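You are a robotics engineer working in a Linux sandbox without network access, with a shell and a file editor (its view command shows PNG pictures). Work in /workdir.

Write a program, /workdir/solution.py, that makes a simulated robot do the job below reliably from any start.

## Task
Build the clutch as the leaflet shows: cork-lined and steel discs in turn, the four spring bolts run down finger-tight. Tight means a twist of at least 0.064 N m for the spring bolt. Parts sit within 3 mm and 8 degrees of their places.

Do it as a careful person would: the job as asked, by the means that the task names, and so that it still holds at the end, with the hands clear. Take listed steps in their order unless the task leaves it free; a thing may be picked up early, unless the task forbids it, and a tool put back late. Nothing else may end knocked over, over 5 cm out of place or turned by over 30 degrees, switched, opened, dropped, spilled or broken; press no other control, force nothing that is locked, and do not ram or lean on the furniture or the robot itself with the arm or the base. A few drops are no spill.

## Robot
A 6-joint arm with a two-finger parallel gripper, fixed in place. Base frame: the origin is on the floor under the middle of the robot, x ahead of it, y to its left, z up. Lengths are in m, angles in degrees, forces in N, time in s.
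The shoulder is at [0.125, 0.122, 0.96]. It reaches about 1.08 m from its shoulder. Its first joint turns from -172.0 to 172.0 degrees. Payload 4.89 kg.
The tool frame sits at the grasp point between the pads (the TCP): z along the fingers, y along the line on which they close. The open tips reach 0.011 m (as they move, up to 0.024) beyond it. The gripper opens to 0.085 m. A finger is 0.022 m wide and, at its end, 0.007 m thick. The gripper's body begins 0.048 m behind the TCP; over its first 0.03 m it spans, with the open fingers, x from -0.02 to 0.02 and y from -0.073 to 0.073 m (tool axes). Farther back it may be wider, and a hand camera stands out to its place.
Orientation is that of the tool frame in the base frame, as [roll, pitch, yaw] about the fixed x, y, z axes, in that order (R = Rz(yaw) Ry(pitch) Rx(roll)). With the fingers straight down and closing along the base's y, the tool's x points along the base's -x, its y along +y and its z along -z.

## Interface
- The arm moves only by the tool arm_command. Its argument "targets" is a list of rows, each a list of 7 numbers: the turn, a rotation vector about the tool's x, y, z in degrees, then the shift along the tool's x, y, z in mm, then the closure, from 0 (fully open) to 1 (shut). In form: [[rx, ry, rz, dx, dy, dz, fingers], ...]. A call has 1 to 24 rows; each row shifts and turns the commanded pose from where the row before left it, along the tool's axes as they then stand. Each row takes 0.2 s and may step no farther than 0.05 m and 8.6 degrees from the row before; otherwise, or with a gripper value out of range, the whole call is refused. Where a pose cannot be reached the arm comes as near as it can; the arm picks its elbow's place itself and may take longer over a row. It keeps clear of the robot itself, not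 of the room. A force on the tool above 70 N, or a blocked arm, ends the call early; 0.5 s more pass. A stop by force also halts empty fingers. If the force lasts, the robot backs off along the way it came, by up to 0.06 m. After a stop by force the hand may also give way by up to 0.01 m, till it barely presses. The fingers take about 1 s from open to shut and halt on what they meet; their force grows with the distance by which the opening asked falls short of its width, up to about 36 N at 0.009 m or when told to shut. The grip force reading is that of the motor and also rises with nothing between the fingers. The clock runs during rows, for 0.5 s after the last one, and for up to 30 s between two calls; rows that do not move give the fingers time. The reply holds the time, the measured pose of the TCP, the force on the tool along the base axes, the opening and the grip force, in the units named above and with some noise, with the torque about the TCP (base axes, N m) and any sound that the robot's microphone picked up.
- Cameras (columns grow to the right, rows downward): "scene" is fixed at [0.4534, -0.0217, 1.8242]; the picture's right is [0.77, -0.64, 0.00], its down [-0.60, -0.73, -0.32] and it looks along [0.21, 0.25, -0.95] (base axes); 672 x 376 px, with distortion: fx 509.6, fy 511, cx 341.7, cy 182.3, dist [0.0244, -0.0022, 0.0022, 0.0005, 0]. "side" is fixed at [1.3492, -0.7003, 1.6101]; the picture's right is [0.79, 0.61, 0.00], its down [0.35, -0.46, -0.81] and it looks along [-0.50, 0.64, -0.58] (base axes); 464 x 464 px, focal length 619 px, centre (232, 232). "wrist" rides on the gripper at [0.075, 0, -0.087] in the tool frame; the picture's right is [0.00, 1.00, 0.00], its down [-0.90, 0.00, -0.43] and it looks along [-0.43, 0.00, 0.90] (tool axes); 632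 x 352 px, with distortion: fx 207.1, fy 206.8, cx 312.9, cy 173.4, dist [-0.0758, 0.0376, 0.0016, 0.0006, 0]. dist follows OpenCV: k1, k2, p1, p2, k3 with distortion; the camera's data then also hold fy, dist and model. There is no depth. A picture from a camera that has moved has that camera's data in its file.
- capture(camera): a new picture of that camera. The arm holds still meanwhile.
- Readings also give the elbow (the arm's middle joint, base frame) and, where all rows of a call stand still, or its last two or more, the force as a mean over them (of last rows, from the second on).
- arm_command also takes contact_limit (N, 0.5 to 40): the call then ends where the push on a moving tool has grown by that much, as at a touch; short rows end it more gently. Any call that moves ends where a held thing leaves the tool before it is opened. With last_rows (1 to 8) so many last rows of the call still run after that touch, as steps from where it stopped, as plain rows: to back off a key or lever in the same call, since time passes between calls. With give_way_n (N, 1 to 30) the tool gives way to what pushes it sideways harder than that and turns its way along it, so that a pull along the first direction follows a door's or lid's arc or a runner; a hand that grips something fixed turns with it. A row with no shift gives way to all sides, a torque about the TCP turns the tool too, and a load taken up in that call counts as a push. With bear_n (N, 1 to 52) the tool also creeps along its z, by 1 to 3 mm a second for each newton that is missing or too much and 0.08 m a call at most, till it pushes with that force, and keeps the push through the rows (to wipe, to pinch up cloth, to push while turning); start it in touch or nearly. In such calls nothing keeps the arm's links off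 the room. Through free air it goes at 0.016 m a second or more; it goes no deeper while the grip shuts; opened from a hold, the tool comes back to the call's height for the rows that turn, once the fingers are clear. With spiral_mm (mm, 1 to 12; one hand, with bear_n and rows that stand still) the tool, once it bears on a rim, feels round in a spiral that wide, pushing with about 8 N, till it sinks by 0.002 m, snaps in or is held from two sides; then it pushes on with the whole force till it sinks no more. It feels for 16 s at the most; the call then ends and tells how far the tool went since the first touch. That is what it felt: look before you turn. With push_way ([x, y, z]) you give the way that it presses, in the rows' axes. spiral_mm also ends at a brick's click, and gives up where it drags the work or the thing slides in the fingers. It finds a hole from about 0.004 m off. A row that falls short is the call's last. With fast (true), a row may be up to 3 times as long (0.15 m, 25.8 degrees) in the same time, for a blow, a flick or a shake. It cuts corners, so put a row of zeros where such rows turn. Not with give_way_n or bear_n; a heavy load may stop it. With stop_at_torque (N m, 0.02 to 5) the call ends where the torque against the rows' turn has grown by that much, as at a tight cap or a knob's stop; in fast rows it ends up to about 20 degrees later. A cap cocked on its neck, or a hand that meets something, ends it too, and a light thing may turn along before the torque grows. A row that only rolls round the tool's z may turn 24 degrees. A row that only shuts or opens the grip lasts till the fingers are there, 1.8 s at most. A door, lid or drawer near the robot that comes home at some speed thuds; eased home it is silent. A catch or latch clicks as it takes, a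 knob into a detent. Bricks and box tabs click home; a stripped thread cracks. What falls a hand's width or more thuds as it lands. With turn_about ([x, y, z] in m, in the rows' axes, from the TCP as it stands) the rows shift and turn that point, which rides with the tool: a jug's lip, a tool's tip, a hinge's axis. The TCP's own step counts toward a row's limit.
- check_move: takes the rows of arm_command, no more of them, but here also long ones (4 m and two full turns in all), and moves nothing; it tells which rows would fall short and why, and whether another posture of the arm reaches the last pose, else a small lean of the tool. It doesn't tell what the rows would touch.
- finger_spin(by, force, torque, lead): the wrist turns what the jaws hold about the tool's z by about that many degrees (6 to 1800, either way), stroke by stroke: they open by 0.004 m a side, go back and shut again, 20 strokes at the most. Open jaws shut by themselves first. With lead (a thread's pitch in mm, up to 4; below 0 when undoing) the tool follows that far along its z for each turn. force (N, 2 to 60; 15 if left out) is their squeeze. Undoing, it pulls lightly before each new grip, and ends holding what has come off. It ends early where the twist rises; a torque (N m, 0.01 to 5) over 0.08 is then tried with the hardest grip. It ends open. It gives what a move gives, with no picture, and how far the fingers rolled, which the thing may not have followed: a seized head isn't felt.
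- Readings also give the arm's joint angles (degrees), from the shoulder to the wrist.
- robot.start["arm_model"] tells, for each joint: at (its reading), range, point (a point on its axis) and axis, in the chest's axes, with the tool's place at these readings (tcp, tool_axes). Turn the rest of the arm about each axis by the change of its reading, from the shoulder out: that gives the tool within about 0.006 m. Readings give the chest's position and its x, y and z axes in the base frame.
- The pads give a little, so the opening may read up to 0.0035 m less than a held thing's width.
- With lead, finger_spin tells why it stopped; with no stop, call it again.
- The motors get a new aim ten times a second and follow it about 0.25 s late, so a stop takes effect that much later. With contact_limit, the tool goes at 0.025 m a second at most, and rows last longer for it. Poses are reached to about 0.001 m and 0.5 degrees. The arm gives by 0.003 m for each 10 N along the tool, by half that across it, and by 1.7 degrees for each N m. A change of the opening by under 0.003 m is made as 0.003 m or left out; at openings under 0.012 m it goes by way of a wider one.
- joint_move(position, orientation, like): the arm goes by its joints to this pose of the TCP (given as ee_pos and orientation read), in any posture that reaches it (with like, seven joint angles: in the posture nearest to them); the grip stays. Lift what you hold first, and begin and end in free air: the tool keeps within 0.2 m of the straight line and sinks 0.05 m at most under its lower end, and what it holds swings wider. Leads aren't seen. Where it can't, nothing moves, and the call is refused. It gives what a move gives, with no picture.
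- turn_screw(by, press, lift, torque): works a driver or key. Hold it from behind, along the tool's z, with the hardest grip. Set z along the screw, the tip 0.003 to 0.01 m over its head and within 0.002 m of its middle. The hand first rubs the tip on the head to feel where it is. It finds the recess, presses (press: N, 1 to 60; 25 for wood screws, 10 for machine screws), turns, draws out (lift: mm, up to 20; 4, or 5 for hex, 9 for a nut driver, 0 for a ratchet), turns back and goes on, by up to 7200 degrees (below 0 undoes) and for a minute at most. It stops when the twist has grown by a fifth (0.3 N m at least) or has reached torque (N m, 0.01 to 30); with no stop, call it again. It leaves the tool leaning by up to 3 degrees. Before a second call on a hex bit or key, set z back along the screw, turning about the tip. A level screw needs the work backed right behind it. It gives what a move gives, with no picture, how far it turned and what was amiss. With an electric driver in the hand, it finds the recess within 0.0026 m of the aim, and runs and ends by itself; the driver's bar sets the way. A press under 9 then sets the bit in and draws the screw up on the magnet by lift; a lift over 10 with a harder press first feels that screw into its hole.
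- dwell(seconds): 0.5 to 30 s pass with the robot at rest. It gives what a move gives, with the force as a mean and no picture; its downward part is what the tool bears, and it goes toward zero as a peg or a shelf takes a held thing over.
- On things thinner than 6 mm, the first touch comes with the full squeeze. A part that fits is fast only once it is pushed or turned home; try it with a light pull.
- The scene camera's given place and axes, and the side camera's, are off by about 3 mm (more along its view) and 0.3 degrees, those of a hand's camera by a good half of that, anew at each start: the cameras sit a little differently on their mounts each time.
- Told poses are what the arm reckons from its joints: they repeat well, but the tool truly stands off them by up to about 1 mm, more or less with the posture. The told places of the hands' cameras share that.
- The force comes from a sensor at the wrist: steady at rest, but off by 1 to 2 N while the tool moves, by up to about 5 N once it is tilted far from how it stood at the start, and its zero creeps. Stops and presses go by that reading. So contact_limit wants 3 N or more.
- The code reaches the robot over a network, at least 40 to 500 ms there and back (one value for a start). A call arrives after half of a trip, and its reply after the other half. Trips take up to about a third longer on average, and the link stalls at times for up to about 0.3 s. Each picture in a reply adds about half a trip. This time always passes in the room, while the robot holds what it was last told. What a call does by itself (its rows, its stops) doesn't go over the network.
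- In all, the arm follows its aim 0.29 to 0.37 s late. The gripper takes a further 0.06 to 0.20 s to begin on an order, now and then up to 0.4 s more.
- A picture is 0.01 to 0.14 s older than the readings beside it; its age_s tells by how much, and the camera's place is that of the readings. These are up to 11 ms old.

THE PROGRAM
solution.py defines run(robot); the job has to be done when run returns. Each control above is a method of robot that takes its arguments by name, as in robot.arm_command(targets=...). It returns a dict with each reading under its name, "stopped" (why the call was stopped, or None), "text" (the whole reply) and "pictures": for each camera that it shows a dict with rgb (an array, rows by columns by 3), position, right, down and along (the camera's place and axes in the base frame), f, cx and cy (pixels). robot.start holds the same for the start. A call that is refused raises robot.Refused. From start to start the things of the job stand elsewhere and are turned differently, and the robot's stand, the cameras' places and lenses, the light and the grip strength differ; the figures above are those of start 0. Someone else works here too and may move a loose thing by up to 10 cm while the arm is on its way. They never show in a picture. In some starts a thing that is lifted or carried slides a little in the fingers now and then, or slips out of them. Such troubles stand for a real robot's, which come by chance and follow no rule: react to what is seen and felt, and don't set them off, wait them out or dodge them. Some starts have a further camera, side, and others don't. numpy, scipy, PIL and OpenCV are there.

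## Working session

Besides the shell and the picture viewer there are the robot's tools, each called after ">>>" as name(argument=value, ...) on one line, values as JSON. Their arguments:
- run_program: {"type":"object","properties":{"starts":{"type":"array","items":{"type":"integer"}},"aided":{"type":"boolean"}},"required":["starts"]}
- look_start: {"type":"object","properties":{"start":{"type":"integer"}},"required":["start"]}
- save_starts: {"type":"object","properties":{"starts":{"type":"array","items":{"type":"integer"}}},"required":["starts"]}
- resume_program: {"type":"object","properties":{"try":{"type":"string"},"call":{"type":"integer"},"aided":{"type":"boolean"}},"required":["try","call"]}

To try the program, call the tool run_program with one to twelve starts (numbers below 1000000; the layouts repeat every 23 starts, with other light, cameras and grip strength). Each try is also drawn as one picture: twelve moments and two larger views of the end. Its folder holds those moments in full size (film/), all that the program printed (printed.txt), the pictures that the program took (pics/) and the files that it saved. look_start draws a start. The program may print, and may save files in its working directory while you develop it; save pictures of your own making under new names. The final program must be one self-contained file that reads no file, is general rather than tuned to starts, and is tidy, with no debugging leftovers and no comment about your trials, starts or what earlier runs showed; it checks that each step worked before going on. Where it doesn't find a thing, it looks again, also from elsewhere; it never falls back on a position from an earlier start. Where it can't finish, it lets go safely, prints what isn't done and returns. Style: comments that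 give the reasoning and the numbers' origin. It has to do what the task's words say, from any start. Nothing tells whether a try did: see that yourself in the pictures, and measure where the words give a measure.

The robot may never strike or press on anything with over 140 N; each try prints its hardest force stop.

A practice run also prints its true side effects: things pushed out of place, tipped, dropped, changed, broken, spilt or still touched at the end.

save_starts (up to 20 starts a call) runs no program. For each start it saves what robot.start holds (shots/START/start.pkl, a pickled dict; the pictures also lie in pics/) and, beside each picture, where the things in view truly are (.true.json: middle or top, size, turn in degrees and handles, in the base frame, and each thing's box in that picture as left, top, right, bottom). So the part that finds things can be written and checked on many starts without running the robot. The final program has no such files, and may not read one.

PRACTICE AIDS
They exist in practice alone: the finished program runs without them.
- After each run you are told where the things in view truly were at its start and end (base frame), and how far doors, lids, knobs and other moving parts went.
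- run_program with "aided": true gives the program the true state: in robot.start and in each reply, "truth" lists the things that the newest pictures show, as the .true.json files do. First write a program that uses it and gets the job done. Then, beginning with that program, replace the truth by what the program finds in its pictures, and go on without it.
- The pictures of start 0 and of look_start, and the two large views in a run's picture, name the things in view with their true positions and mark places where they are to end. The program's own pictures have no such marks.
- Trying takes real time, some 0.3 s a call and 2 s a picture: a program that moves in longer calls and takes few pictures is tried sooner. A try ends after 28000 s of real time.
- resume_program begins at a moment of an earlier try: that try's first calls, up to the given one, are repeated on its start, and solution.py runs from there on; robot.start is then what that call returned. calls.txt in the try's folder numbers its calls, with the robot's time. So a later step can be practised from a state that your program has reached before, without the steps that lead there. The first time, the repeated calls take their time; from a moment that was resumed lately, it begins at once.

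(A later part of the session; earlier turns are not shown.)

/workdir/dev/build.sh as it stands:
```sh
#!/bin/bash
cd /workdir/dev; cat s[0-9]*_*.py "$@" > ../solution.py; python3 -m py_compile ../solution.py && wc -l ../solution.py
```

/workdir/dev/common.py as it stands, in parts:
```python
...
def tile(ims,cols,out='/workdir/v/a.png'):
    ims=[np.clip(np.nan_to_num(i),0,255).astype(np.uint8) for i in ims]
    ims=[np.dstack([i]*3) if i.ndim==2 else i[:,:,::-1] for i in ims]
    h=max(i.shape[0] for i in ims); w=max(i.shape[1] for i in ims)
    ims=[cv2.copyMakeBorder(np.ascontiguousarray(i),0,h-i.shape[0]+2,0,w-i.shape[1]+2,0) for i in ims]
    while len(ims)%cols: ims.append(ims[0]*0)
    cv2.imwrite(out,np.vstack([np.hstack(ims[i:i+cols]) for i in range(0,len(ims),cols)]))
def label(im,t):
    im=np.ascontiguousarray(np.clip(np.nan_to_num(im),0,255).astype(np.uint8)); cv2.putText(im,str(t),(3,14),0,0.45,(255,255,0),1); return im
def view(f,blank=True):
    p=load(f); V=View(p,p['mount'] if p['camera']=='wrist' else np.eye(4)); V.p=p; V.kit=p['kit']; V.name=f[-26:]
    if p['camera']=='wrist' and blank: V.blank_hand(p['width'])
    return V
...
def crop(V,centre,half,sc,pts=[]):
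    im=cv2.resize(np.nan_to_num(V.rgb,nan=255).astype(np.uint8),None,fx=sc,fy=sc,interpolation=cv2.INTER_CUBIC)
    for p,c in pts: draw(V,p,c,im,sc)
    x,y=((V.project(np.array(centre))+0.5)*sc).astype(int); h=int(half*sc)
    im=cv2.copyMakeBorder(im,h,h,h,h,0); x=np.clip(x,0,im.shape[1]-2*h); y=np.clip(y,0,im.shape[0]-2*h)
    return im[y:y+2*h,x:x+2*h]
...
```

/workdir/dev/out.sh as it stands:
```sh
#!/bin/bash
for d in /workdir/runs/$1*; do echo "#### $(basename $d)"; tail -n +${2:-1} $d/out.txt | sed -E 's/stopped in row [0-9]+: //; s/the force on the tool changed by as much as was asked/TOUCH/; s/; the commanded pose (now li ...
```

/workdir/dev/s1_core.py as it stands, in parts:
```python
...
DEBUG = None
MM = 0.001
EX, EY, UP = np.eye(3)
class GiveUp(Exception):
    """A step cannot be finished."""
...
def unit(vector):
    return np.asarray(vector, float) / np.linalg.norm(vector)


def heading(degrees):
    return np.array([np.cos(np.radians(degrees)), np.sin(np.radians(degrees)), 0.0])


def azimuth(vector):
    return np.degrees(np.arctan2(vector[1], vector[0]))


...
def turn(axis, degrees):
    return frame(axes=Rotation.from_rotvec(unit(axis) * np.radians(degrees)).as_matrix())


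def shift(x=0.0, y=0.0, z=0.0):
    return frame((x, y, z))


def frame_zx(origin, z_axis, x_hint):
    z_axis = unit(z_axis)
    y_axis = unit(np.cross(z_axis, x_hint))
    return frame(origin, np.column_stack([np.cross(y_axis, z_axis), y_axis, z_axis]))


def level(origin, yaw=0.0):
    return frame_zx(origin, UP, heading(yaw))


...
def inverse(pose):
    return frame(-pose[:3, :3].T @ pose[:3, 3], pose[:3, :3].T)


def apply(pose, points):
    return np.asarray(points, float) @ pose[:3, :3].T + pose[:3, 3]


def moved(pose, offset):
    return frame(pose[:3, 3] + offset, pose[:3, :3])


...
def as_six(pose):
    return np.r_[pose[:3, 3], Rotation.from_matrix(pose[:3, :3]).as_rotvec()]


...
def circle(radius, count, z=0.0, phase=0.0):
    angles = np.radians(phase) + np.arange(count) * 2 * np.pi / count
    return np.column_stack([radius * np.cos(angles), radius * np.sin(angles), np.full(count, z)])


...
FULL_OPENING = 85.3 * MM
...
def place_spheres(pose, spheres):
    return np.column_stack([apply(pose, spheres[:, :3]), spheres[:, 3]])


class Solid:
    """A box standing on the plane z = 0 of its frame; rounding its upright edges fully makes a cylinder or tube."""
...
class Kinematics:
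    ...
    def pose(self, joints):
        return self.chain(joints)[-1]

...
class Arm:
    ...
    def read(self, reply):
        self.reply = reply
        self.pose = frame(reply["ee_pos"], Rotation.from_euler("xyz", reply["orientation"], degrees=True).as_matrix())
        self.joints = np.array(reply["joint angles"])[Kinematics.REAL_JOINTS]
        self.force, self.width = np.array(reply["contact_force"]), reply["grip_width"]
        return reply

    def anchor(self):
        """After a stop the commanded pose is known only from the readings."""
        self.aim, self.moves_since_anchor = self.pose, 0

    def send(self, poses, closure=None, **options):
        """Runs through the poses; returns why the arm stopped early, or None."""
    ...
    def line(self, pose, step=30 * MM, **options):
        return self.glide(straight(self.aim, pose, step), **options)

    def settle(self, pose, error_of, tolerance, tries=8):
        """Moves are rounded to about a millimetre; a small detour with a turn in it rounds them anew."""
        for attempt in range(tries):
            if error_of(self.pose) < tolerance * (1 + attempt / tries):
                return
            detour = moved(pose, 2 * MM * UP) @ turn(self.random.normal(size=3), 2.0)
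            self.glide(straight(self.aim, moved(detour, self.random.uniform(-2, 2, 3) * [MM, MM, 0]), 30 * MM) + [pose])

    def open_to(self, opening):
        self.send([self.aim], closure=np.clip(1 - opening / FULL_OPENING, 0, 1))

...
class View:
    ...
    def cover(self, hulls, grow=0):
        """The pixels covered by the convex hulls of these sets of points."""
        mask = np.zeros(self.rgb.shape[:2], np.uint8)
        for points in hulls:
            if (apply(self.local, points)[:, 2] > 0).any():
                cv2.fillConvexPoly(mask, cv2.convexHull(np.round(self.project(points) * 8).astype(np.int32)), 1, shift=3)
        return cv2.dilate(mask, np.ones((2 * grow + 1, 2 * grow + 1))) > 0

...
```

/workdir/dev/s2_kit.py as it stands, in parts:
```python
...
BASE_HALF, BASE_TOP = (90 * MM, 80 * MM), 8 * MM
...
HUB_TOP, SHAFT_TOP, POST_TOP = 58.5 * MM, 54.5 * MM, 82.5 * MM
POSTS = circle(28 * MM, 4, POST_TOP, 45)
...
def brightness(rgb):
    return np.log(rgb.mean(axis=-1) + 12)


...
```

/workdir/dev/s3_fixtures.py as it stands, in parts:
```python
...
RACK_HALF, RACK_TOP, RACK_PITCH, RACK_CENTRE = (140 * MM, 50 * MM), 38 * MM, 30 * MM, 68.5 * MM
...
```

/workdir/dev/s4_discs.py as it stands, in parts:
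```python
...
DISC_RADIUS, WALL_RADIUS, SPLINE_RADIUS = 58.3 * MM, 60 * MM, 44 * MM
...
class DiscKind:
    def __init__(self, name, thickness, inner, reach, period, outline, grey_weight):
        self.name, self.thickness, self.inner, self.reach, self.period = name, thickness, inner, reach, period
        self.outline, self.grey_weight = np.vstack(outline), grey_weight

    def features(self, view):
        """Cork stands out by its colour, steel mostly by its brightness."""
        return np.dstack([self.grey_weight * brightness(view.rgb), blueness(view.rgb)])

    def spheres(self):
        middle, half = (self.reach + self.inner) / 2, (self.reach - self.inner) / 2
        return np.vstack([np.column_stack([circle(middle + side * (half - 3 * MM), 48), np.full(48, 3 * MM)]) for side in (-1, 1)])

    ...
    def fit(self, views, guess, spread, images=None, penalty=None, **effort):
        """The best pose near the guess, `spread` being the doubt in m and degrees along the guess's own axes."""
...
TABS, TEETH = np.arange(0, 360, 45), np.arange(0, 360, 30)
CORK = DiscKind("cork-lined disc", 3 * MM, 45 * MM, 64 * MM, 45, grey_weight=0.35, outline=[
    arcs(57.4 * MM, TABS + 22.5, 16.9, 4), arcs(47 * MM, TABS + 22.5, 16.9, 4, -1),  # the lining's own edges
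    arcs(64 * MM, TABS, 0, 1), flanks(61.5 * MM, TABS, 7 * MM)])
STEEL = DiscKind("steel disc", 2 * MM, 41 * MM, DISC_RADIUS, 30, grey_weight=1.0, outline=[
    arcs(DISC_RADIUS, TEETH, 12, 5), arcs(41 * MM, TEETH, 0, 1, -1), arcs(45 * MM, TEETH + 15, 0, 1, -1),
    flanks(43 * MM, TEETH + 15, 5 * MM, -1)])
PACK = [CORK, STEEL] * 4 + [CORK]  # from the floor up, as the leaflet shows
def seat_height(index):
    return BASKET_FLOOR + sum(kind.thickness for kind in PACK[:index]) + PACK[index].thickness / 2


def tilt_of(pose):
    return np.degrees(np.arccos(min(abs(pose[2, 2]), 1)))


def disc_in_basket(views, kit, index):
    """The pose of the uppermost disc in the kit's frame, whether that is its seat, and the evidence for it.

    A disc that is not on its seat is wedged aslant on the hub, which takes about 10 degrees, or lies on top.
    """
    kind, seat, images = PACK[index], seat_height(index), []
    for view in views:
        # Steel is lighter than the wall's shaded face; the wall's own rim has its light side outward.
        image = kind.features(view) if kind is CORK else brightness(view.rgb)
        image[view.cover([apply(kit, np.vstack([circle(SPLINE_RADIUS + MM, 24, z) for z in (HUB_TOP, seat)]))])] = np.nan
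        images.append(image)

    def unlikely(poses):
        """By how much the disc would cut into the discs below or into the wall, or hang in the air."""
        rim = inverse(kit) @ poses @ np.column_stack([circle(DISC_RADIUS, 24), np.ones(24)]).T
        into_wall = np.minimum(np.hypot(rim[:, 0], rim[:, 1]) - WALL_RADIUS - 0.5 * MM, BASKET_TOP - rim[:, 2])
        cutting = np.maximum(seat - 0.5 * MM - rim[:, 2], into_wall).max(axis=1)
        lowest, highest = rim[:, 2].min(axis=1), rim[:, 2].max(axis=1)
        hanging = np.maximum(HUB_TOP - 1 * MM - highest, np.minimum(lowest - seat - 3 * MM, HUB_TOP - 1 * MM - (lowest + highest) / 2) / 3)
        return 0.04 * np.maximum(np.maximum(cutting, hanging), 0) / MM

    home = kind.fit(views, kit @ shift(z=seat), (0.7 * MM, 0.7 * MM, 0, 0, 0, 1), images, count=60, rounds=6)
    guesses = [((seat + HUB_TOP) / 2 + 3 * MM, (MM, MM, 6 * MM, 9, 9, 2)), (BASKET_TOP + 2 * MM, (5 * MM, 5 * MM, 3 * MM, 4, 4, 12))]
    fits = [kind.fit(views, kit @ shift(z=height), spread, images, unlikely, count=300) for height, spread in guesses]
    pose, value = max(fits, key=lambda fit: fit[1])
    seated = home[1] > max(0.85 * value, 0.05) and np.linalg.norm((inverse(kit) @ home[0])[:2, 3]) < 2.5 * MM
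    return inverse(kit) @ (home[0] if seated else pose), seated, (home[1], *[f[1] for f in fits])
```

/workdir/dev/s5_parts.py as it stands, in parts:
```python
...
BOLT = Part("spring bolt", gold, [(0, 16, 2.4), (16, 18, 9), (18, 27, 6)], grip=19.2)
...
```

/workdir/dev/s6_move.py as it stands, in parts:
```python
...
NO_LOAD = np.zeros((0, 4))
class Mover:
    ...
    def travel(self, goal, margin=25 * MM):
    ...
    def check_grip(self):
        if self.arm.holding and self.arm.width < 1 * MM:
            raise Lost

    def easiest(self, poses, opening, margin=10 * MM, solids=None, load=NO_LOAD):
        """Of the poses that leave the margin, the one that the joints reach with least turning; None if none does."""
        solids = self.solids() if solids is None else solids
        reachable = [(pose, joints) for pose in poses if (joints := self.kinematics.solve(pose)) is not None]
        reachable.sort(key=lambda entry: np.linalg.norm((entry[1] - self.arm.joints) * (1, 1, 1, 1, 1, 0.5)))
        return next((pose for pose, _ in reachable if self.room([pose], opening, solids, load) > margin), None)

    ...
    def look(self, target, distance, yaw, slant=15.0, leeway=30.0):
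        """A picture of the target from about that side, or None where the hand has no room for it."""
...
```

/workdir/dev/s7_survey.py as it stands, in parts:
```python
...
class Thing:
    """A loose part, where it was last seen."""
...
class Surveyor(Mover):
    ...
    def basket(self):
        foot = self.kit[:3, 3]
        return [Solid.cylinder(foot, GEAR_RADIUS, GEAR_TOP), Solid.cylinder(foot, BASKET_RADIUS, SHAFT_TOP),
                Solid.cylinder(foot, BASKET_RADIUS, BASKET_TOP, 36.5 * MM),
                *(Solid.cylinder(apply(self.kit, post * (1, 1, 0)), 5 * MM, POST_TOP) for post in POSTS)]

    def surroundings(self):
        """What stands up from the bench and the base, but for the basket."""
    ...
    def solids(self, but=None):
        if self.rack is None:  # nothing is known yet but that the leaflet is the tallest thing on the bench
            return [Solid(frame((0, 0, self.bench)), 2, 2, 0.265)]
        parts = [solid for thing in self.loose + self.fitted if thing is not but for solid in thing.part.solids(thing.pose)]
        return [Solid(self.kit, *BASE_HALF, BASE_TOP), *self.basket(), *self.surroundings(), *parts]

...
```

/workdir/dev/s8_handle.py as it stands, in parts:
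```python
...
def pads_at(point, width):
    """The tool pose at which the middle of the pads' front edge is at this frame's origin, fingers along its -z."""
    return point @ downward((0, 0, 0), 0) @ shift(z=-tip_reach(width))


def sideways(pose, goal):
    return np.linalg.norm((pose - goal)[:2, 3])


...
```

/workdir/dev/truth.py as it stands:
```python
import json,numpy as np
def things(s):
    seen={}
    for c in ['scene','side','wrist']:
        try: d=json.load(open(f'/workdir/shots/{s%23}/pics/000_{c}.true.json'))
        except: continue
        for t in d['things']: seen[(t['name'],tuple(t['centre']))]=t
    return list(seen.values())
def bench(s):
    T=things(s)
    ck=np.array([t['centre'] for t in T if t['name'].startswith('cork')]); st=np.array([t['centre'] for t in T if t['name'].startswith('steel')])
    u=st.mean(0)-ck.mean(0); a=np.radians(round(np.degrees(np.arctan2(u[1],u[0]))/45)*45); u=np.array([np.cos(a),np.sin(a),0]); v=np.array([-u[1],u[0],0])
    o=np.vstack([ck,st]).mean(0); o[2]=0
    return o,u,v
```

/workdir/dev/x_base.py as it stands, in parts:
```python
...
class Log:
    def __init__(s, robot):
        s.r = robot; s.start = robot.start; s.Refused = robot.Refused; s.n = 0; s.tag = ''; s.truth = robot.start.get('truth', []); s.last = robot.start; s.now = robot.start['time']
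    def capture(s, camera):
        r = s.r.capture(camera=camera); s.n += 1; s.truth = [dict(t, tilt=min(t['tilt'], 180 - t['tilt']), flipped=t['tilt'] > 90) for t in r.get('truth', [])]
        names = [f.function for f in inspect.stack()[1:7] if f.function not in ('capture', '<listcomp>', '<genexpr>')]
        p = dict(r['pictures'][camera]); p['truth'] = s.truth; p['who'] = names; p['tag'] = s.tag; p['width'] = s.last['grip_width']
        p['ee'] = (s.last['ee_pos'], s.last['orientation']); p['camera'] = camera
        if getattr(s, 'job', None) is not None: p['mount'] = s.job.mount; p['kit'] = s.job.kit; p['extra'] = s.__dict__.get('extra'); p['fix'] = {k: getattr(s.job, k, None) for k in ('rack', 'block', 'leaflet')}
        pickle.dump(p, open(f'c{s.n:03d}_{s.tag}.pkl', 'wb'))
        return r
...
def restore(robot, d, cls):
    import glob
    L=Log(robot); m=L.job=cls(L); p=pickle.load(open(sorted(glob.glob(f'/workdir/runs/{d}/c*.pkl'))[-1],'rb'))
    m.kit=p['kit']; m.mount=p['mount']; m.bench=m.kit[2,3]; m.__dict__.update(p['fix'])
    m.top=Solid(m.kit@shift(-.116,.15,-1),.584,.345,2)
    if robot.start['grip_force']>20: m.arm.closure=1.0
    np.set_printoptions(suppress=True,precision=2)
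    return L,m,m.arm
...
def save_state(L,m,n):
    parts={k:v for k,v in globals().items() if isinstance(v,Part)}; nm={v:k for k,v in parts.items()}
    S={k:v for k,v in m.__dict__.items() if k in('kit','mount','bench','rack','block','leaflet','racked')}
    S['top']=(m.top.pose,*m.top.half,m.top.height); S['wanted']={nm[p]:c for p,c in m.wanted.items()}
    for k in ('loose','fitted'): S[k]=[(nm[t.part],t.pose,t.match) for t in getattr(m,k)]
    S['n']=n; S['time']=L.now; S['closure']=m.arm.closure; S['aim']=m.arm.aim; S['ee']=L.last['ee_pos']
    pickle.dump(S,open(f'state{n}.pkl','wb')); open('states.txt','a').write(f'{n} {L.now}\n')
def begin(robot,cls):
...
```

```bash
cd /workdir; dev/out.sh 021 1 250
```

```text
#### 021_start14
== bolt7 0
inspect spring bolt [0.42 0.4 0.34] [146.8 -77.1 10. ] -0.32
take spring bolt there 0.38 None width 18.0 0.0188 err [-0.2 0.2 -0.5 5.1 -0. -0.4]
inspect spring bolt [0.45 0.35 0.45] [152.1 -90.2 7.4] 0.38
hole 0.90807563 [345.27 -29.3 22. ]
take spring bolt there 0.43 None width 12.0 0.012 err [-0.4 0.6 -0.2 1.7 0. -1.1]
insert spring bolt TOUCH [0. 0.3 0.7] [-0.7 -0.4 -0.2]
take spring bolt there 0.38 None width 12.0 0.012 err [ 0.1 -0.1 -0. 1.7 -5.2 0. ]
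insert spring bolt TOUCH [0. 0. 1.6] [-0.1 0.3 0.1]
 spin [ 19.8 19.9 122.4] None time: 484.3
 spin [ 20.3 20.1 120.2] None time: 544.7
 spin [ 20.1 20. 119.8] the twist at the wrist rose to the torque asked for time: 578.6
== bolt8 15
inspect spring bolt [0.33 0.41 0.42] [ 295.2 -174. 10. ] -0.32
take spring bolt there 0.57 None width 18.0 0.0188 err [ 0.2 -0.2 -0.3 -3.4 -1.7 -4.6]
inspect spring bolt [0.4 0.35 0.45] [ 273. -119.9 7.4] 0.38
hole 0.91875666 [345.42 -29.41 22. ]
take spring bolt there 0.4 None width 12.0 0.012 err [ 0.8 0.2 0. -1.5 -1.7 1. ]
insert spring bolt TOUCH [ 0.4 -0.3 0.7] [-0.6 0.1 -0.5]
take spring bolt there 0.4 None width 12.0 0.012 err [ 0.3 -0.1 0.2 0. -3.5 0. ]
insert spring bolt TOUCH [-0.3 -0. 1.6] [-0.3 0.5 -0.2]
 spin [-19.5 19.5 122.3] None time: 745.4
 spin [-19.5 19.9 120. ] None time: 805.8
 spin [-19.6 20.1 119.6] the twist at the wrist rose to the torque asked for time: 839.3
== bolt9 30
inspect spring bolt [0.39 0.42 0.53] [288.6 -31.3 10. ] -0.32
take spring bolt there 0.5 None width 18.0 0.0188 err [-0. -0.5 -0.2 -0.5 -3.5 -1.3]
inspect spring bolt [0.46 0.45 0.5 ] [268.7 -57.1 7.4] 0.38
hole 0.9167321 [345.43 -29.28 22. ]
take spring bolt there 0.28 None width 12.0 0.0136 err [-0.9 0.1 -0.9 -1.1 3.5 -4.2]
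insert spring bolt TOUCH [ 0.2 0.2 -0.2] [-0.8 -0.3 -0.4]
take spring bolt there 0.42 None width 12.0 0.0136 err [-0.2 0.1 -0.3 1.7 -1.7 5.2]
insert spring bolt TOUCH [0.5 0.2 1.4] [-0.8 0.6 0.2]
 spin [-19.6 -19.5 123.2] None time: 992.5
 spin [-19.5 -19.8 122. ] None time: 1054.0
 spin [-19.4 -19.9 121.8] the twist at the wrist rose to the torque asked for time: 1089.4
== bolt10 45
inspect spring bolt [0.42 0.38 0.41] [ 403.9 -140.9 10. ] -0.32
take spring bolt there 0.38 None width 18.0 0.0188 err [ 0.1 -0.1 0.7 0.9 3.5 -2.4]
inspect spring bolt [0.45 0.41 0.48] [ 270.7 -118.5 7.4] 0.38
hole 0.9257118 [345.38 -29.17 22. ]
take spring bolt there 0.45 None width 12.0 0.0136 err [-0.4 -0.3 -0.3 1.1 -0. -0.6]
insert spring bolt TOUCH [-0.1 0.5 0.1] [ 0.1 -0.1 0.7]
take spring bolt there 0.44 None width 12.0 0.0136 err [ 0.1 0.4 -0.4 -1.7 3.5 -3.5]
insert spring bolt TOUCH [0.3 0.3 1.7] [-0.4 0.4 0.2]
 spin [ 19.7 -19.7 125.3] None time: 1235.8
 spin [ 20.1 -19. 123.4] None time: 1302.0
 spin [ 20.5 -19.7 122. ] the twist at the wrist rose to the torque asked for time: 1352.9
```

```bash
cd /workdir
grep finger_spin runs/021_start14/calls.log | sed -n '1,3p;10,12p' | sed -E 's/joint angles[^;]*;//; s/chest[^;]*;//g' | cut -c1-700; cd dev; python3 - <<'E'
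from common import *
fs=sorted(glob.glob('/workdir/runs/021_start14/c*.pkl'))
ims=[]
for f in fs[12:17]+fs[-2:]:
    V=view(f,False); print(f[-16:],V.p['who'][:2],V.p['camera'])
    if V.p['camera']=='wrist': ims.append(label(cv2.resize(V.rgb[60:300,196:436],None,fx=2,fy=2,interpolation=cv2.INTER_CUBIC),f[-16:]))
tile(ims,3)
E
```

```text
484.3 bolt7 finger_spin {'by': 1800, 'torque': 0.1, 'lead': 0.8} rows 0 | time: 484.3; ee_pos: [0.6752, 0.2366, 0.8731]; orientation: [-179.8, 0.5, 39.8]; contact_force: [-0.6, 0.3, -0.6]; mean force: [-0.44, 0.38, -0.64]; wrist_torque: [-0.03, -0.09, 0.0]; grip_width: 0.0188; grip_force: 0.0;  elbow: [0.2719, 0.0419, 1.3261];   stops so far: 1, the hardest at 70 N; fingers rolled: 1010.0; strokes: 7
544.7 bolt7 finger_spin {'by': 1800, 'torque': 0.1, 'lead': 0.8} rows 0 | time: 544.7; ee_pos: [0.6757, 0.2364, 0.8709]; orientation: [-179.0, 0.2, 39.5]; contact_force: [-0.3, 0.6, -0.5]; mean force: [-0.23, 0.45, -0.41]; wrist_torque: [-0.08, -0.06, 0.0]; grip_width: 0.0188; grip_force: 0.1;  elbow: [0.2738, 0.041, 1.3249];   stops so far: 1, the hardest at 70 N; fingers rolled: 900.0; strokes: 6
578.6 bolt7 finger_spin {'by': 1800, 'torque': 0.1, 'lead': 0.8} rows 0 | time: 578.6; ee_pos: [0.6755, 0.2365, 0.8705]; orientation: [179.5, -0.5, -147.0]; contact_force: [-0.4, 0.6, -0.5]; mean force: [-0.54, 0.49, -0.49]; wrist_torque: [-0.08, -0.08, 0.02]; grip_width: 0.0188; grip_force: 0.1;  elbow: [0.2739, 0.042, 1.3251];   stops so far: 1, the hardest at 70 N; fingers rolled: 228.0; strokes: 4; stopped: the twist at the wrist rose to the torque asked for
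1235.8 bolt10 finger_spin {'by': 1800, 'torque': 0.1, 'lead': 0.8} rows 0 | time: 1235.8; ee_pos: [0.6471, 0.2087, 0.876]; orientation: [179.9, 0.1, 35.0]; contact_force: [-0.6, 0.6, 0.2]; mean force: [-0.44, 0.7, 0.14]; wrist_torque: [-0.08, -0.09, -0.01]; grip_width: 0.0208; grip_force: 0.1;  elbow: [0.245, 0.03, 1.342];   stops so far: 1, the hardest at 70 N; fingers rolled: 910.0; strokes: 6
1302.0 bolt10 finger_spin {'by': 1800, 'torque': 0.1, 'lead': 0.8} rows 0 | time: 1302.0; ee_pos: [0.6479, 0.209, 0.8741]; orientation: [-179.4, 0.6, 34.8]; contact_force: [-0.1, 0.0, -0.1]; mean force: [0.0, 0.17, -0.07]; wrist_torque: [0.0, -0.03, -0.01]; grip_width: 0.0188; grip_force: 0.1;  elbow: [0.2481, 0.03, 1.3398];   stops so far: 1, the hardest at 70 N; fingers rolled: 900.0; strokes: 6
1352.9 bolt10 finger_spin {'by': 1800, 'torque': 0.1, 'lead': 0.8} rows 0 | time: 1352.9; ee_pos: [0.6477, 0.2082, 0.8727]; orientation: [-178.8, 0.4, 83.5]; contact_force: [-0.6, -0.2, -0.4]; mean force: [-0.5, -0.25, -0.26]; wrist_torque: [0.04, -0.08, -0.01]; grip_width: 0.0188; grip_force: 0.1;  elbow: [0.249, 0.031, 1.3392];   stops so far: 1, the hardest at 70 N; fingers rolled: 306.0; strokes: 6; stopped: the twist at the wrist rose to the torque asked for
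4/c013_bolt7.pkl ['insert', 'go'] wrist
4/c014_bolt7.pkl ['insert', 'go'] wrist
4/c015_bolt7.pkl ['tr', 'go'] scene
4/c016_bolt8.pkl ['look', 'close_views'] wrist
4/c017_bolt8.pkl ['look', 'close_views'] wrist
/c060_bolt10.pkl ['tr', 'go'] scene
/c061_bolt10.pkl ['look', 'go'] wrist
```

View /workdir/v/a.png

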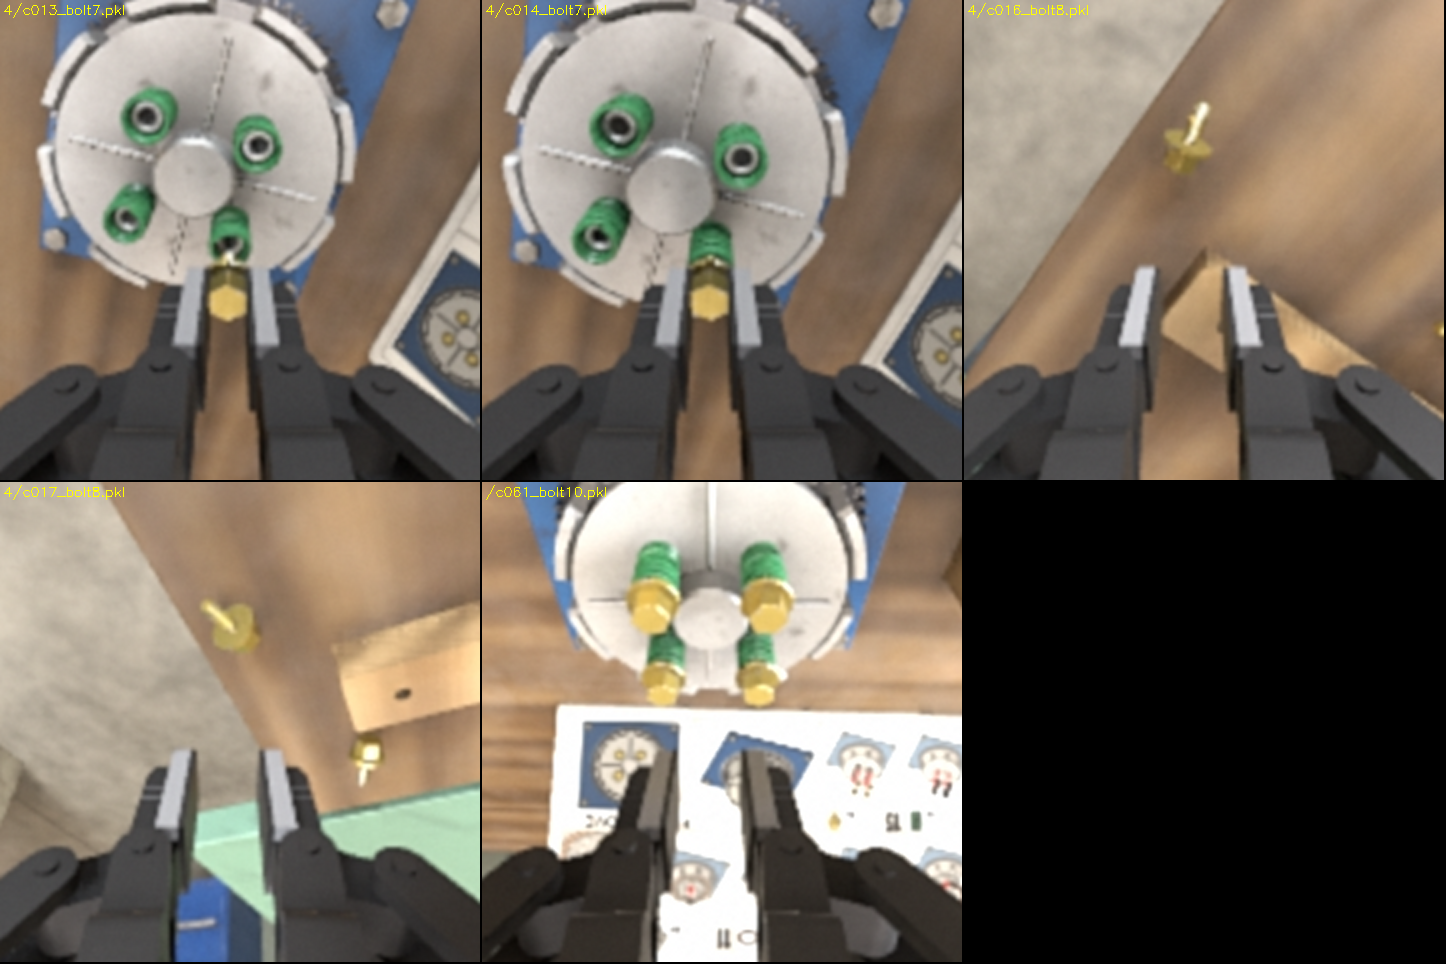

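```bash
cd /workdir/dev; tail -3 ../runs/021_start14/calls.txt | cut -c1-150; cat > x_t.py <<'E'

def run(robot):
    L,m,a=restore(robot,'021_start14',Handler); kit=m.kit
    m.fitted=[Thing(BOLT,kit@shift(x,y,.08)) for x,y,_ in POSTS]
    a.open_to(FULL_OPENING)
    for side in (0,40,90):
        m.look(apply(kit,(0,0,.09)),.15,azimuth(-kit[:3,1])+side,70)
    for x,y,_ in POSTS[:2]:
        G=m.easiest([pads_at(kit@level((x,y,.0965),yaw),.012) for yaw in range(0,360,45)],.02,1*MM,m.basket()) 
        a.open_to(.02); m.travel(moved(G,.03*UP)); st=a.line(G,step=3*MM,contact_limit=4); print(st,apply(inverse(kit),a.pose[:3,3])*1000)
        for tq in (.1,.2):
            r=a.read(L.finger_spin(by=720,torque=tq,lead=0.8)); a.anchor(); a.closure=1-a.width/FULL_OPENING; print(r['text'].split('stops so far')[-1],apply(inverse(kit),a.pose[:3,3])*1000)
        a.line(a.aim@shift(z=-.04))
    a.open_to(FULL_OPENING)
    for side in (0,40,90):
        m.look(apply(kit,(0,0,.09)),.15,azimuth(-kit[:3,1])+side,70)
E
./build.sh x_base.py x_t.py
```

```text
450 1359.9 s arm_command
451 1361.0 s arm_command
452 1361.0 s capture
1458 ../solution.py
```

>>> resume_program(try="021_start14", call=451, aided=true)

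```text
start 14: the program ran to its end; ended at 1454 s after 26 calls; force stops 0; side effects: none; picture: runs/022_start14/film.png
truly, at the start (base frame, m): cork-lined disc middle [0.357, 0.499, 0.819], turned 45.0 degrees; steel disc middle [0.463, 0.392, 0.818], turned 135.0 degrees; cork-lined disc middle [0.378, 0.477, 0.819], turned 45.0 degrees; steel disc middle [0.484, 0.371, 0.818], turned 135.0 degrees; cork-lined disc middle [0.4, 0.456, 0.819], turned 45.0 degrees; steel disc middle [0.506, 0.35, 0.818], turned 135.0 degrees; cork-lined disc middle [0.421, 0.435, 0.819], turned 45.0 degrees; steel disc middle [0.527, 0.329, 0.818], turned -45.0 degrees; cork-lined disc middle [0.442, 0.414, 0.819], turned 45.0 degrees; push piece middle [0.751, 0.257, 0.765], turned 136.0 degrees; release bearing middle [0.769, 0.126, 0.754], turned 25.0 degrees; pressure plate middle [0.972, 0.143, 0.76], turned 153.0 degrees; clutch spring middle [0.951, -0.024, 0.763], turned -103.0 degrees; clutch spring middle [0.487, 0.198, 0.763], turned 102.0 degrees; clutch spring middle [0.929, -0.065, 0.763], turned -128.0 degrees; clutch spring middle [0.576, 0.109, 0.763], turned -131.0 degrees
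truly, at the end (base frame, m): cork-lined disc middle [0.357, 0.499, 0.819], turned 45.0 degrees; steel disc middle [0.463, 0.392, 0.818], turned 135.0 degrees; cork-lined disc middle [0.378, 0.477, 0.819], turned 45.0 degrees; steel disc middle [0.484, 0.371, 0.818], turned 135.0 degrees; cork-lined disc middle [0.4, 0.456, 0.819], turned 45.0 degrees; steel disc middle [0.506, 0.35, 0.818], turned 135.0 degrees; cork-lined disc middle [0.421, 0.435, 0.819], turned 45.0 degrees; steel disc middle [0.527, 0.329, 0.818], turned -45.0 degrees; cork-lined disc middle [0.442, 0.414, 0.819], turned 45.0 degrees; pressure plate middle [0.647, 0.237, 0.818], turned -135.0 degrees; clutch spring middle [0.646, 0.208, 0.826], turned -59.0 degrees; clutch spring middle [0.675, 0.237, 0.826], turned 27.0 degrees; clutch spring middle [0.619, 0.237, 0.826], turned -173.0 degrees; clutch spring middle [0.647, 0.265, 0.826], turned -101.0 degrees; spring bolt middle [0.647, 0.265, 0.838], turned 166.0 degrees; spring bolt middle [0.675, 0.237, 0.838], turned 90.0 degrees
None [ 20.19  20.01 120.94]
: 1, the hardest at 70 N
fingers rolled: 34.0
strokes: 2
stopped: the twist at the wrist rose to the torque asked for [ 20.19  19.87 121.04]
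: 1, the hardest at 70 N
fingers rolled: 1.0
strokes: 2
stopped: the twist at the wrist rose to the torque asked for [ 20.05  19.87 120.94]
None [-19.62  19.86 120.44]
: 1, the hardest at 70 N
fingers rolled: 29.0
strokes: 2
stopped: the twist at the wrist rose to the torque asked for [-19.83  19.79 120.44]
: 1, the hardest at 70 N
fingers rolled: 1.0
strokes: 2
stopped: the twist at the wrist rose to the torque asked for [-19.9   19.72 120.34]
```

```bash
cd /workdir/dev; python3 - <<'E'
from common import *
fs=sorted(glob.glob('/workdir/runs/022_start14/c*.pkl'))
ims=[]
for f in fs:
    V=view(f,False); ims.append(label(crop(V,apply(V.kit,(0,0,.085)),62,3.6),f[-10:]))
    for t in V.p['truth']:
        if 'bolt' in t['name'] or 'spring' in t['name']: print(f[-9:],t['name'],(apply(inverse(V.kit),t['centre'])*1000).round(1),t['size'],t['tilt'],t['yaw'])
tile(ims[:3],3)
E
```

```text
c001_.pkl clutch spring [ 19.4 -21.   75.3] [0.017, 0.017, 0.026] 0 -59.0
c001_.pkl clutch spring [19.3 20.  75.3] [0.017, 0.017, 0.026] 0 27.0
c001_.pkl clutch spring [-20.2 -19.7  75.3] [0.017, 0.017, 0.026] 0 -173.0
c001_.pkl clutch spring [-20.3  19.9  75.3] [0.017, 0.017, 0.026] 0 -101.0
c001_.pkl spring bolt [-20.3  19.9  87.3] [0.019, 0.019, 0.027] 0 168.0
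c001_.pkl spring bolt [19.3 20.  87.3] [0.019, 0.019, 0.027] 0 93.0
c002_.pkl clutch spring [ 19.4 -21.   75.3] [0.017, 0.017, 0.026] 0 -59.0
c002_.pkl clutch spring [19.3 20.  75.3] [0.017, 0.017, 0.026] 0 27.0
c002_.pkl clutch spring [-20.2 -19.7  75.3] [0.017, 0.017, 0.026] 0 -173.0
c002_.pkl clutch spring [-20.3  19.9  75.3] [0.017, 0.017, 0.026] 0 -101.0
c002_.pkl spring bolt [-20.3  19.9  87.3] [0.019, 0.019, 0.027] 0 168.0
c002_.pkl spring bolt [19.3 20.  87.3] [0.019, 0.019, 0.027] 0 93.0
c003_.pkl clutch spring [ 19.4 -21.   75.3] [0.017, 0.017, 0.026] 0 -59.0
c003_.pkl clutch spring [19.3 20.  75.3] [0.017, 0.017, 0.026] 0 27.0
c003_.pkl clutch spring [-20.3  19.9  75.3] [0.017, 0.017, 0.026] 0 -101.0
c003_.pkl spring bolt [-20.3  19.9  87.3] [0.019, 0.019, 0.027] 0 168.0
c003_.pkl spring bolt [19.3 20.  87.3] [0.019, 0.019, 0.027] 0 93.0
c003_.pkl spring bolt [ 19.4 -19.6  87.3] [0.019, 0.019, 0.027] 0 -156.0
c004_.pkl clutch spring [ 19.4 -21.   75.3] [0.017, 0.017, 0.026] 0 -59.0
c004_.pkl clutch spring [19.3 20.  75.3] [0.017, 0.017, 0.026] 0 27.0
c004_.pkl clutch spring [-20.2 -19.7  75.3] [0.017, 0.017, 0.026] 0 -173.0
c004_.pkl spring bolt [-20.3  19.9  87.3] [0.019, 0.019, 0.027] 0 166.0
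c004_.pkl spring bolt [19.3 20.  87.3] [0.019, 0.019, 0.027] 0 90.0
c004_.pkl spring bolt [ 19.4 -19.6  87.3] [0.019, 0.019, 0.027] 0 -156.0
c005_.pkl clutch spring [ 19.4 -21.   75.3] [0.017, 0.017, 0.026] 0 -59.0
c005_.pkl clutch spring [19.3 20.  75.3] [0.017, 0.017, 0.026] 0 27.0
c005_.pkl clutch spring [-20.2 -19.7  75.3] [0.017, 0.017, 0.026] 0 -173.0
c005_.pkl clutch spring [-20.3  19.9  75.3] [0.017, 0.017, 0.026] 0 -101.0
c005_.pkl spring bolt [-20.3  19.9  87.3] [0.019, 0.019, 0.027] 0 166.0
c005_.pkl spring bolt [19.3 20.  87.3] [0.019, 0.019, 0.027] 0 90.0
c006_.pkl clutch spring [ 19.4 -21.   75.3] [0.017, 0.017, 0.026] 0 -59.0
c006_.pkl clutch spring [19.3 20.  75.3] [0.017, 0.017, 0.026] 0 27.0
c006_.pkl clutch spring [-20.2 -19.7  75.3] [0.017, 0.017, 0.026] 0 -173.0
c006_.pkl clutch spring [-20.3  19.9  75.3] [0.017, 0.017, 0.026] 0 -101.0
c006_.pkl spring bolt [-20.3  19.9  87.3] [0.019, 0.019, 0.027] 0 166.0
c006_.pkl spring bolt [19.3 20.  87.3] [0.019, 0.019, 0.027] 0 90.0
```

View /workdir/v/a.png

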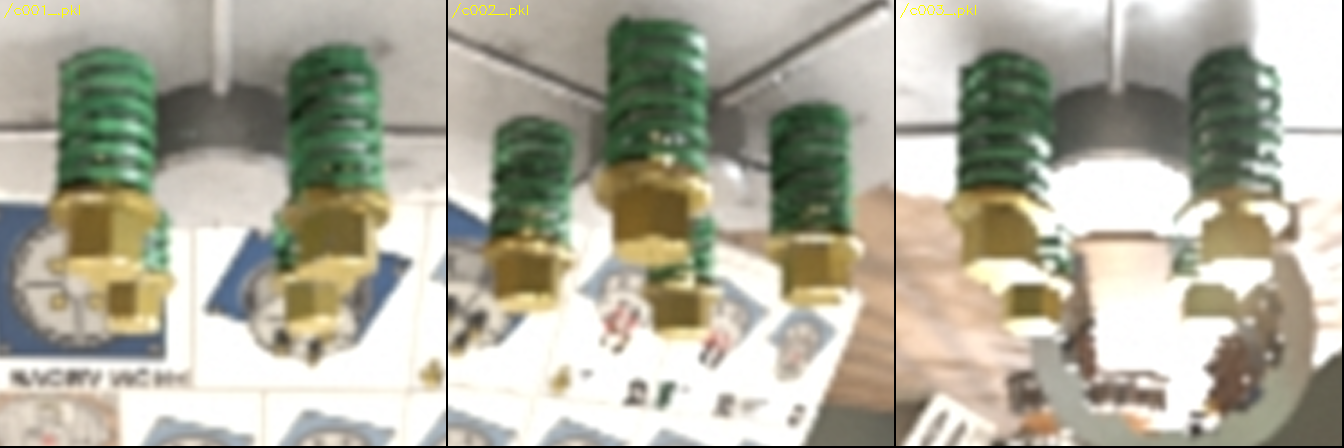

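```bash
cd /workdir
dev/out.sh 012 1 200 | head -50; dev/out.sh 013 1 200 | grep -E "^#|^ (0|1|2) "; cat dev/t_ring.py
```

```text
#### 012_start0
#### 012_start6
#### 013_start1
 0 157.5 True ([-1.7, -1.3, 79.1], 15, 89.0) 8 ([-0.3, 0.1, 57.1], 19, 89.0) press -7 ok 
 1 150 True ([-1.0, -0.6, 80.1], 15, 105.0) 4 ([1.1, 0.1, 50.1], 11, 106.0) press -7 ([1.1, 0.1, 50.1], 12, 103.0) press -6 ([1.1, 0.1, 50.1], 12, 103.0) press -6 
#### 013_start11
 0 157.5 True ([-4.4, 1.2, 80.0], 15, 88.0) 9 ([-1.5, 1.2, 66.0], 20, 90.0) press -7 None 
 1 150 True None 1 None 
 2 157.5 True None 5 ([-0.1, -0.2, 52.0], 11, 90.0) press -6 None 
#### 013_start12
 0 157.5 True ([-2.1, -1.3, 79.9], 15, 89.0) 6 ([-0.7, 1.5, 64.9], 19, 90.0) press -7 ok 
 1 120 True ([-1.4, 0.8, 79.9], 15, 75.0) 6 None 
 2 157.5 True None 0 None 
#### 013_start14
 0 157.5 True ([-1.8, -1.3, 79.1], 15, 89.0) 4 ([-1.8, 0.1, 56.1], 19, 89.0) press -7 ok 
 1 150 True ([-1.8, -1.3, 79.1], 16, 105.0) 2 None 
 2 157.5 True None 6 None 
#### 013_start2
 0 202.5 True ([-2.3, 3.1, 79.3], 15, 91.0) 6 ([-1.5, -0.4, 60.3], 20, 92.0) press -7 ok 
 1 180 True ([-2.2, -2.5, 79.3], 16, 45.0) 8 ([-0.1, -0.4, 49.3], 11, 44.0) press -7 ([-0.1, -0.4, 48.3], 11, 46.0) press -7 ([-0.1, -0.4, 48.3], 11, 46.0) press -7 
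#### 013_start20
 0 157.5 True ([-1.2, -0.1, 79.1], 15, 89.0) 4 ([-1.2, 1.3, 58.1], 20, 89.0) press -7 None 
 1 150 True None 1 ([-0.5, 0.6, 49.1], 11, 104.0) press -6 None 
 2 157.5 True None 1 None 
#### 013_start21
 0 157.5 True ([-2.8, -0.5, 79.9], 15, 89.0) 8 ([-1.4, 0.9, 64.9], 20, 90.0) press -6 None 
 1 150 (0.0021, 0.0) None 0 
#### 013_start5
 0 157.5 True ([-1.4, -1.2, 79.5], 15, 89.0) 0 ([-2.1, 0.9, 56.5], 20, 89.0) press -7 None 
 1 150 True None 1 None 
 2 157.5 True None 0 None 
from common import *
import re
from multiprocessing import Pool
G={}
for f in sorted(glob.glob('/workdir/runs/01[0-3]*/c*_res*.pkl')): G.setdefault(re.sub(r'c\d+_','',f),[]).append(f)
def one(k):
    fs=G[k]; i=int(k[-7]); V=[view(f) for f in fs]; kit=V[0].kit
    if '010_' in k or '011_' in k or '012' in k: pass
    tr=[t for v in V for t in v.p['truth'] if t['name']==PACK[i].name and min(t['tilt'],180-t['tilt'])<40]
    tr=max(tr,key=lambda t:t['centre'][2]) if tr else None
    t0=time.time(); P,val,all_=disc_in_basket(V[:1],kit,i); dt=time.time()-t0
    def d(P): return '%5.1f %5.1f h%5.1f t%4.1f hi%4.0f yaw%5.1f'%(*P[:2,3]*1000,(P[2,3]-seat_height(i))*1000,tilt_of(P),azimuth(-P[:3,2]),wrap(azimuth(P[:3,0]),PACK[i].period))
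    o='%-18s %s %s'%(k[18:-4],d(P),np.round(all_,2))
    if len(V)>1: P,val,all_=disc_in_basket(V,kit,i); o+=' |2: '+d(P)
    if tr: o+=' |T h%.0f t%d'%((tr['centre'][2]-.75-seat_height(i))*1000,min(tr['tilt'],180-tr['tilt']))
    return o,val,all_,dt,i
R=Pool(2).map(one,list(G))
for o,ok,v,dt,i in R:
    if (not ok and (i%2 or i>2)) or (ok and '|2' in o): print(o)
print('seated',[(r[4],*np.round(r[2],2).tolist()) for r in R if r[1]])tail: cannot open '/workdir/runs/012_start0/out.txt' for reading: No such file or directory
tail: cannot open '/workdir/runs/012_start6/out.txt' for reading: No such file or directory
```

```bash
cd /workdir/dev; python3 - <<'E'
s=open('s4_discs.py').read()
s=s.replace("""        image = kind.features(view) if kind is CORK else brightness(view.rgb)
        image[view.cover([apply(kit, np.vstack([circle(SPLINE_RADIUS + MM, 24, z) for z in (HUB_TOP, seat)]))])] = np.nan
""","""        image = kind.features(view) if kind is CORK else brightness(view.rgb)
        if kind is STEEL:
            image[view.cover([apply(kit, np.vstack([circle(SPLINE_RADIUS + MM, 24, z) for z in (HUB_TOP, seat)]))])] = np.nan
""")
s=s.replace("""    def __init__(self, name, thickness, inner, reach, period, outline, grey_weight):
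        self.name, self.thickness, self.inner, self.reach, self.period = name, thickness, inner, reach, period
""","""    def __init__(self, name, thickness, inner, reach, period, plain, outline, grey_weight):
        self.name, self.thickness, self.inner, self.reach, self.period = name, thickness, inner, reach, period
        self.plain = np.arange(plain, 360, period)  # directions in which the rim suits the fingers
""")
s=s.replace("64 * MM, 45, grey_weight","64 * MM, 45, 22.5, grey_weight").replace("DISC_RADIUS, 30, grey_weight","DISC_RADIUS, 30, 0, grey_weight")
open('s4_discs.py','w').write(s)
E
cat > s9_discs.py <<'E'


# ---------------------------------------------------------------- laying the discs into the basket

# Grips in a frame at the disc's middle whose x points away from the hand.
FACE_PINCH = frame_zx((-69 * MM, 0, 0), EX, EY)  # the tips reach in to the lining's inner edge


class DiscLayer(Handler):
    """Carries the discs from the rack into the basket and sees each one onto its seat."""

    def in_rack(self, kind):
        """The slot and pose of the outermost disc of this kind, whose outer face is in plain view."""
        way = -1 if kind is CORK else 1
        for slot in sorted((slot for slot in self.racked if (slot > 0) == (kind is STEEL)), key=lambda slot: -way * slot):
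            guess = self.rack @ shift(slot * RACK_PITCH, 0, RACK_CENTRE) @ turn(EY, -90) @ turn(UP, kind.plain[0])
            outward = azimuth(way * self.rack[:3, 0])
            views = [self.look(guess[:3, 3] + 15 * MM * UP, 0.19, outward + side, 42) for side in (-25, 25)]
            views = [view for view in views if view is not None]
            pose, match = kind.fit(views, guess, (3 * MM, 3 * MM, 4 * MM, 2, 2, 6), count=300)
            if DEBUG: DEBUG('rack', slot, round(match, 2), (as_six(inverse(guess) @ pose) * [1e3, 1e3, 1e3, 57, 57, 57]).round(1))
            self.racked.remove(slot)
            if match > 0.1:
                self.rack = moved(self.rack, (pose - guess)[:3, 3] * (1, 1, 0))
                return pose
        return None

    def hold_disc(self, kind, grip):
        self.held, self.arm.holding = Thing(kind, inverse(grip)), True
        self.load = place_spheres(self.held.pose, kind.spheres())

    def take_from_rack(self, kind, pose):
        arm = self.arm
        top = min((pose @ turn(UP, angle + 180) for angle in kind.plain), key=lambda rim: rim[2, 0])
        tool = self.easiest([top @ turn(EX, flip) @ FACE_PINCH for flip in (0, 180)], 16 * MM, 0)
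        if tool is None:
            raise GiveUp(f"the fingers have no room at the {kind.name}")
        start = tool @ shift(z=-0.035)
        arm.open_to(16 * MM)
        self.travel(start)
        arm.settle(start, lambda pose: abs((inverse(start) @ pose)[0, 3]), 0.4 * MM)
        stopped = arm.line(tool, step=6 * MM, contact_limit=4)
        if not stopped:
            arm.open_to(0)
        if DEBUG: DEBUG('take', stopped, arm.width, (as_six(inverse(tool) @ arm.pose) * [1e3, 1e3, 1e3, 57, 57, 57]).round(1))
        if stopped or not 1 * MM < arm.width < kind.thickness + 2 * MM:
            arm.open_to(16 * MM)
            arm.line(start, step=8 * MM)
            return False
        off = (inverse(arm.pose) @ tool)[:3, 3] * (1, 0, 1)
        self.hold_disc(kind, FACE_PINCH @ shift(*-off))
        arm.line(moved(arm.aim, 0.045 * UP), step=10 * MM)
        self.check_grip()
        return True

    def lay_in(self, kind, slope=15.0, height=64 * MM, forward=1 * MM):
        """Dips the disc's far side between hub and wall, which lines it up, and lets it go."""
        arm, hold = self.arm, self.held.pose
        discs = [self.kit @ turn(UP, angle) @ shift(forward, 0, height) @ turn(EY, slope) @ turn(EX, flip)
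                 for angle in kind.plain for flip in (0, 180)]
        goal = self.easiest([disc @ inverse(hold) for disc in discs], 13 * MM, 10 * MM, self.solids(but=self.basket))
        if goal is None:
            raise GiveUp(f"the hand has no room to lay the {kind.name} in")
        ahead = unit((goal @ hold)[:3, 0] * (1, 1, 0))
        self.travel(moved(goal, 0.04 * UP), 15 * MM)
        above = moved(goal, 0.018 * UP)
        arm.line(above)
        arm.settle(above, lambda pose: sideways(pose @ hold, goal @ hold), 0.6 * MM)
        self.check_grip()
        if DEBUG: self.note('above')
        stopped = arm.line(goal, step=1.5 * MM, contact_limit=4)
        self.check_grip()
        if DEBUG: DEBUG('dip', round(azimuth(self.kit[:3, :3].T @ ahead)), round((arm.pose - goal)[2, 3] * 1000, 1), arm.force)
        self.held, self.load, arm.holding = None, NO_LOAD, False
        self.release(ahead)

    def release(self, ahead):
        arm = self.arm
        arm.send([moved(arm.aim, 1 * MM * UP), moved(arm.aim, 2 * MM * UP)], closure=1 - 13 * MM / FULL_OPENING)
        arm.line(arm.aim @ shift(z=-0.021), step=3 * MM)
        arm.line(moved(arm.aim @ shift(z=-0.02), 0.04 * UP))

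    def press_rim(self, toward, height, radius=57.5 * MM):
        """One finger reaches into the gap between hub and wall on that side, the other stays outside the basket."""
        arm, opening = self.arm, 18 * MM
        tip = apply(self.kit, (radius + opening / 2) * heading(toward) + height * UP)
        yaw = azimuth(self.kit[:3, 0]) + toward
        goal = self.easiest([pads_at(level(tip, yaw + side), opening) for side in (-90, 90)], opening, 5 * MM, self.solids(but=self.basket))
        if goal is None:
            raise GiveUp("the hand has no room to press a disc down")
        arm.open_to(opening)
        above = moved(goal, (0.085 - height) * UP)
        self.travel(above, 10 * MM)
        arm.settle(above, lambda pose: sideways(pose, goal), 0.4 * MM)
        arm.line(goal, step=2 * MM, contact_limit=12)
        if DEBUG: DEBUG('press', round(toward), round((arm.pose - goal)[2, 3] * 1000 + height * 1000, 1), arm.force)
        if DEBUG: self.note('pressed')
        arm.line(above, step=10 * MM)

    def see_basket(self, index):
        self.arm.open_to(FULL_OPENING)
        middle, front = apply(self.kit, (0, 0, HUB_TOP)), azimuth(-self.kit[:3, 1])
        views = [self.look(middle, 0.16, front, 0, leeway=90)]
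        pose, seated, match = disc_in_basket(views, self.kit, index)
        if not seated:
            views.append(self.look(middle, 0.17, front + 90, 25, leeway=90))
            pose, seated, match = disc_in_basket(views, self.kit, index)
        if DEBUG: DEBUG('see', seated, np.round(match, 2), (pose[:3, 3] * 1000).round(1), round(tilt_of(pose)), round(azimuth(-pose[:3, 2] * np.sign(pose[2, 2]))))
        if DEBUG: self.note(None)
        return pose, seated
E
python3 - <<'E'
s=open('/workdir/dev/s7_survey.py').read()
s=s.replace("return [Solid(self.kit, *BASE_HALF, BASE_TOP), *self.basket(), *self.surroundings(), *parts]","return [Solid(self.kit, *BASE_HALF, BASE_TOP), *([] if but == self.basket else self.basket()), *self.surroundings(), *parts]")
open('/workdir/dev/s7_survey.py','w').write(s)
E
cat > x_disc.py <<'E'

def run(robot):
    global DEBUG
    out=open('out.txt','w',buffering=1); DEBUG=lambda *a: print(*a,file=out)
    try: go(robot)
    except (GiveUp,Lost) as e: DEBUG('END',repr(e))
class X(DiscLayer):
    def note(m,tag):
        L=m.robot
        if tag: m.capture('scene'); m.capture(with_hand=True) if tag=='above' else 0
        t=[t for t in L.truth if t['name']==m.kind.name and t['tilt']<60]
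        if t:
            t=max(t,key=lambda t:t['centre'][2]); DEBUG('   T',tag,(apply(inverse(m.kit),t['centre'])*1000).round(1),t['tilt'],round(t['yaw']-azimuth(m.kit[:3,0])))
def go(robot):
    L,m,a,first=begin(robot,X)
    for i in range(first,3):
        save_state(L,m,i); m.kind=kind=PACK[i]; L.tag=f'd{i}'; DEBUG('==',i,L.n)
        P=m.in_rack(kind)
        if not m.take_from_rack(kind,P): return
        m.lay_in(kind)
        for n in range(5):
            pose,ok=m.see_basket(i)
            if ok: break
            m.press_rim(azimuth(-pose[:3,2]*np.sign(pose[2,2])),seat_height(i)+8*MM)
        else: return
E
./build.sh x_base.py x_disc.py
```

```text
1579 ../solution.py
```

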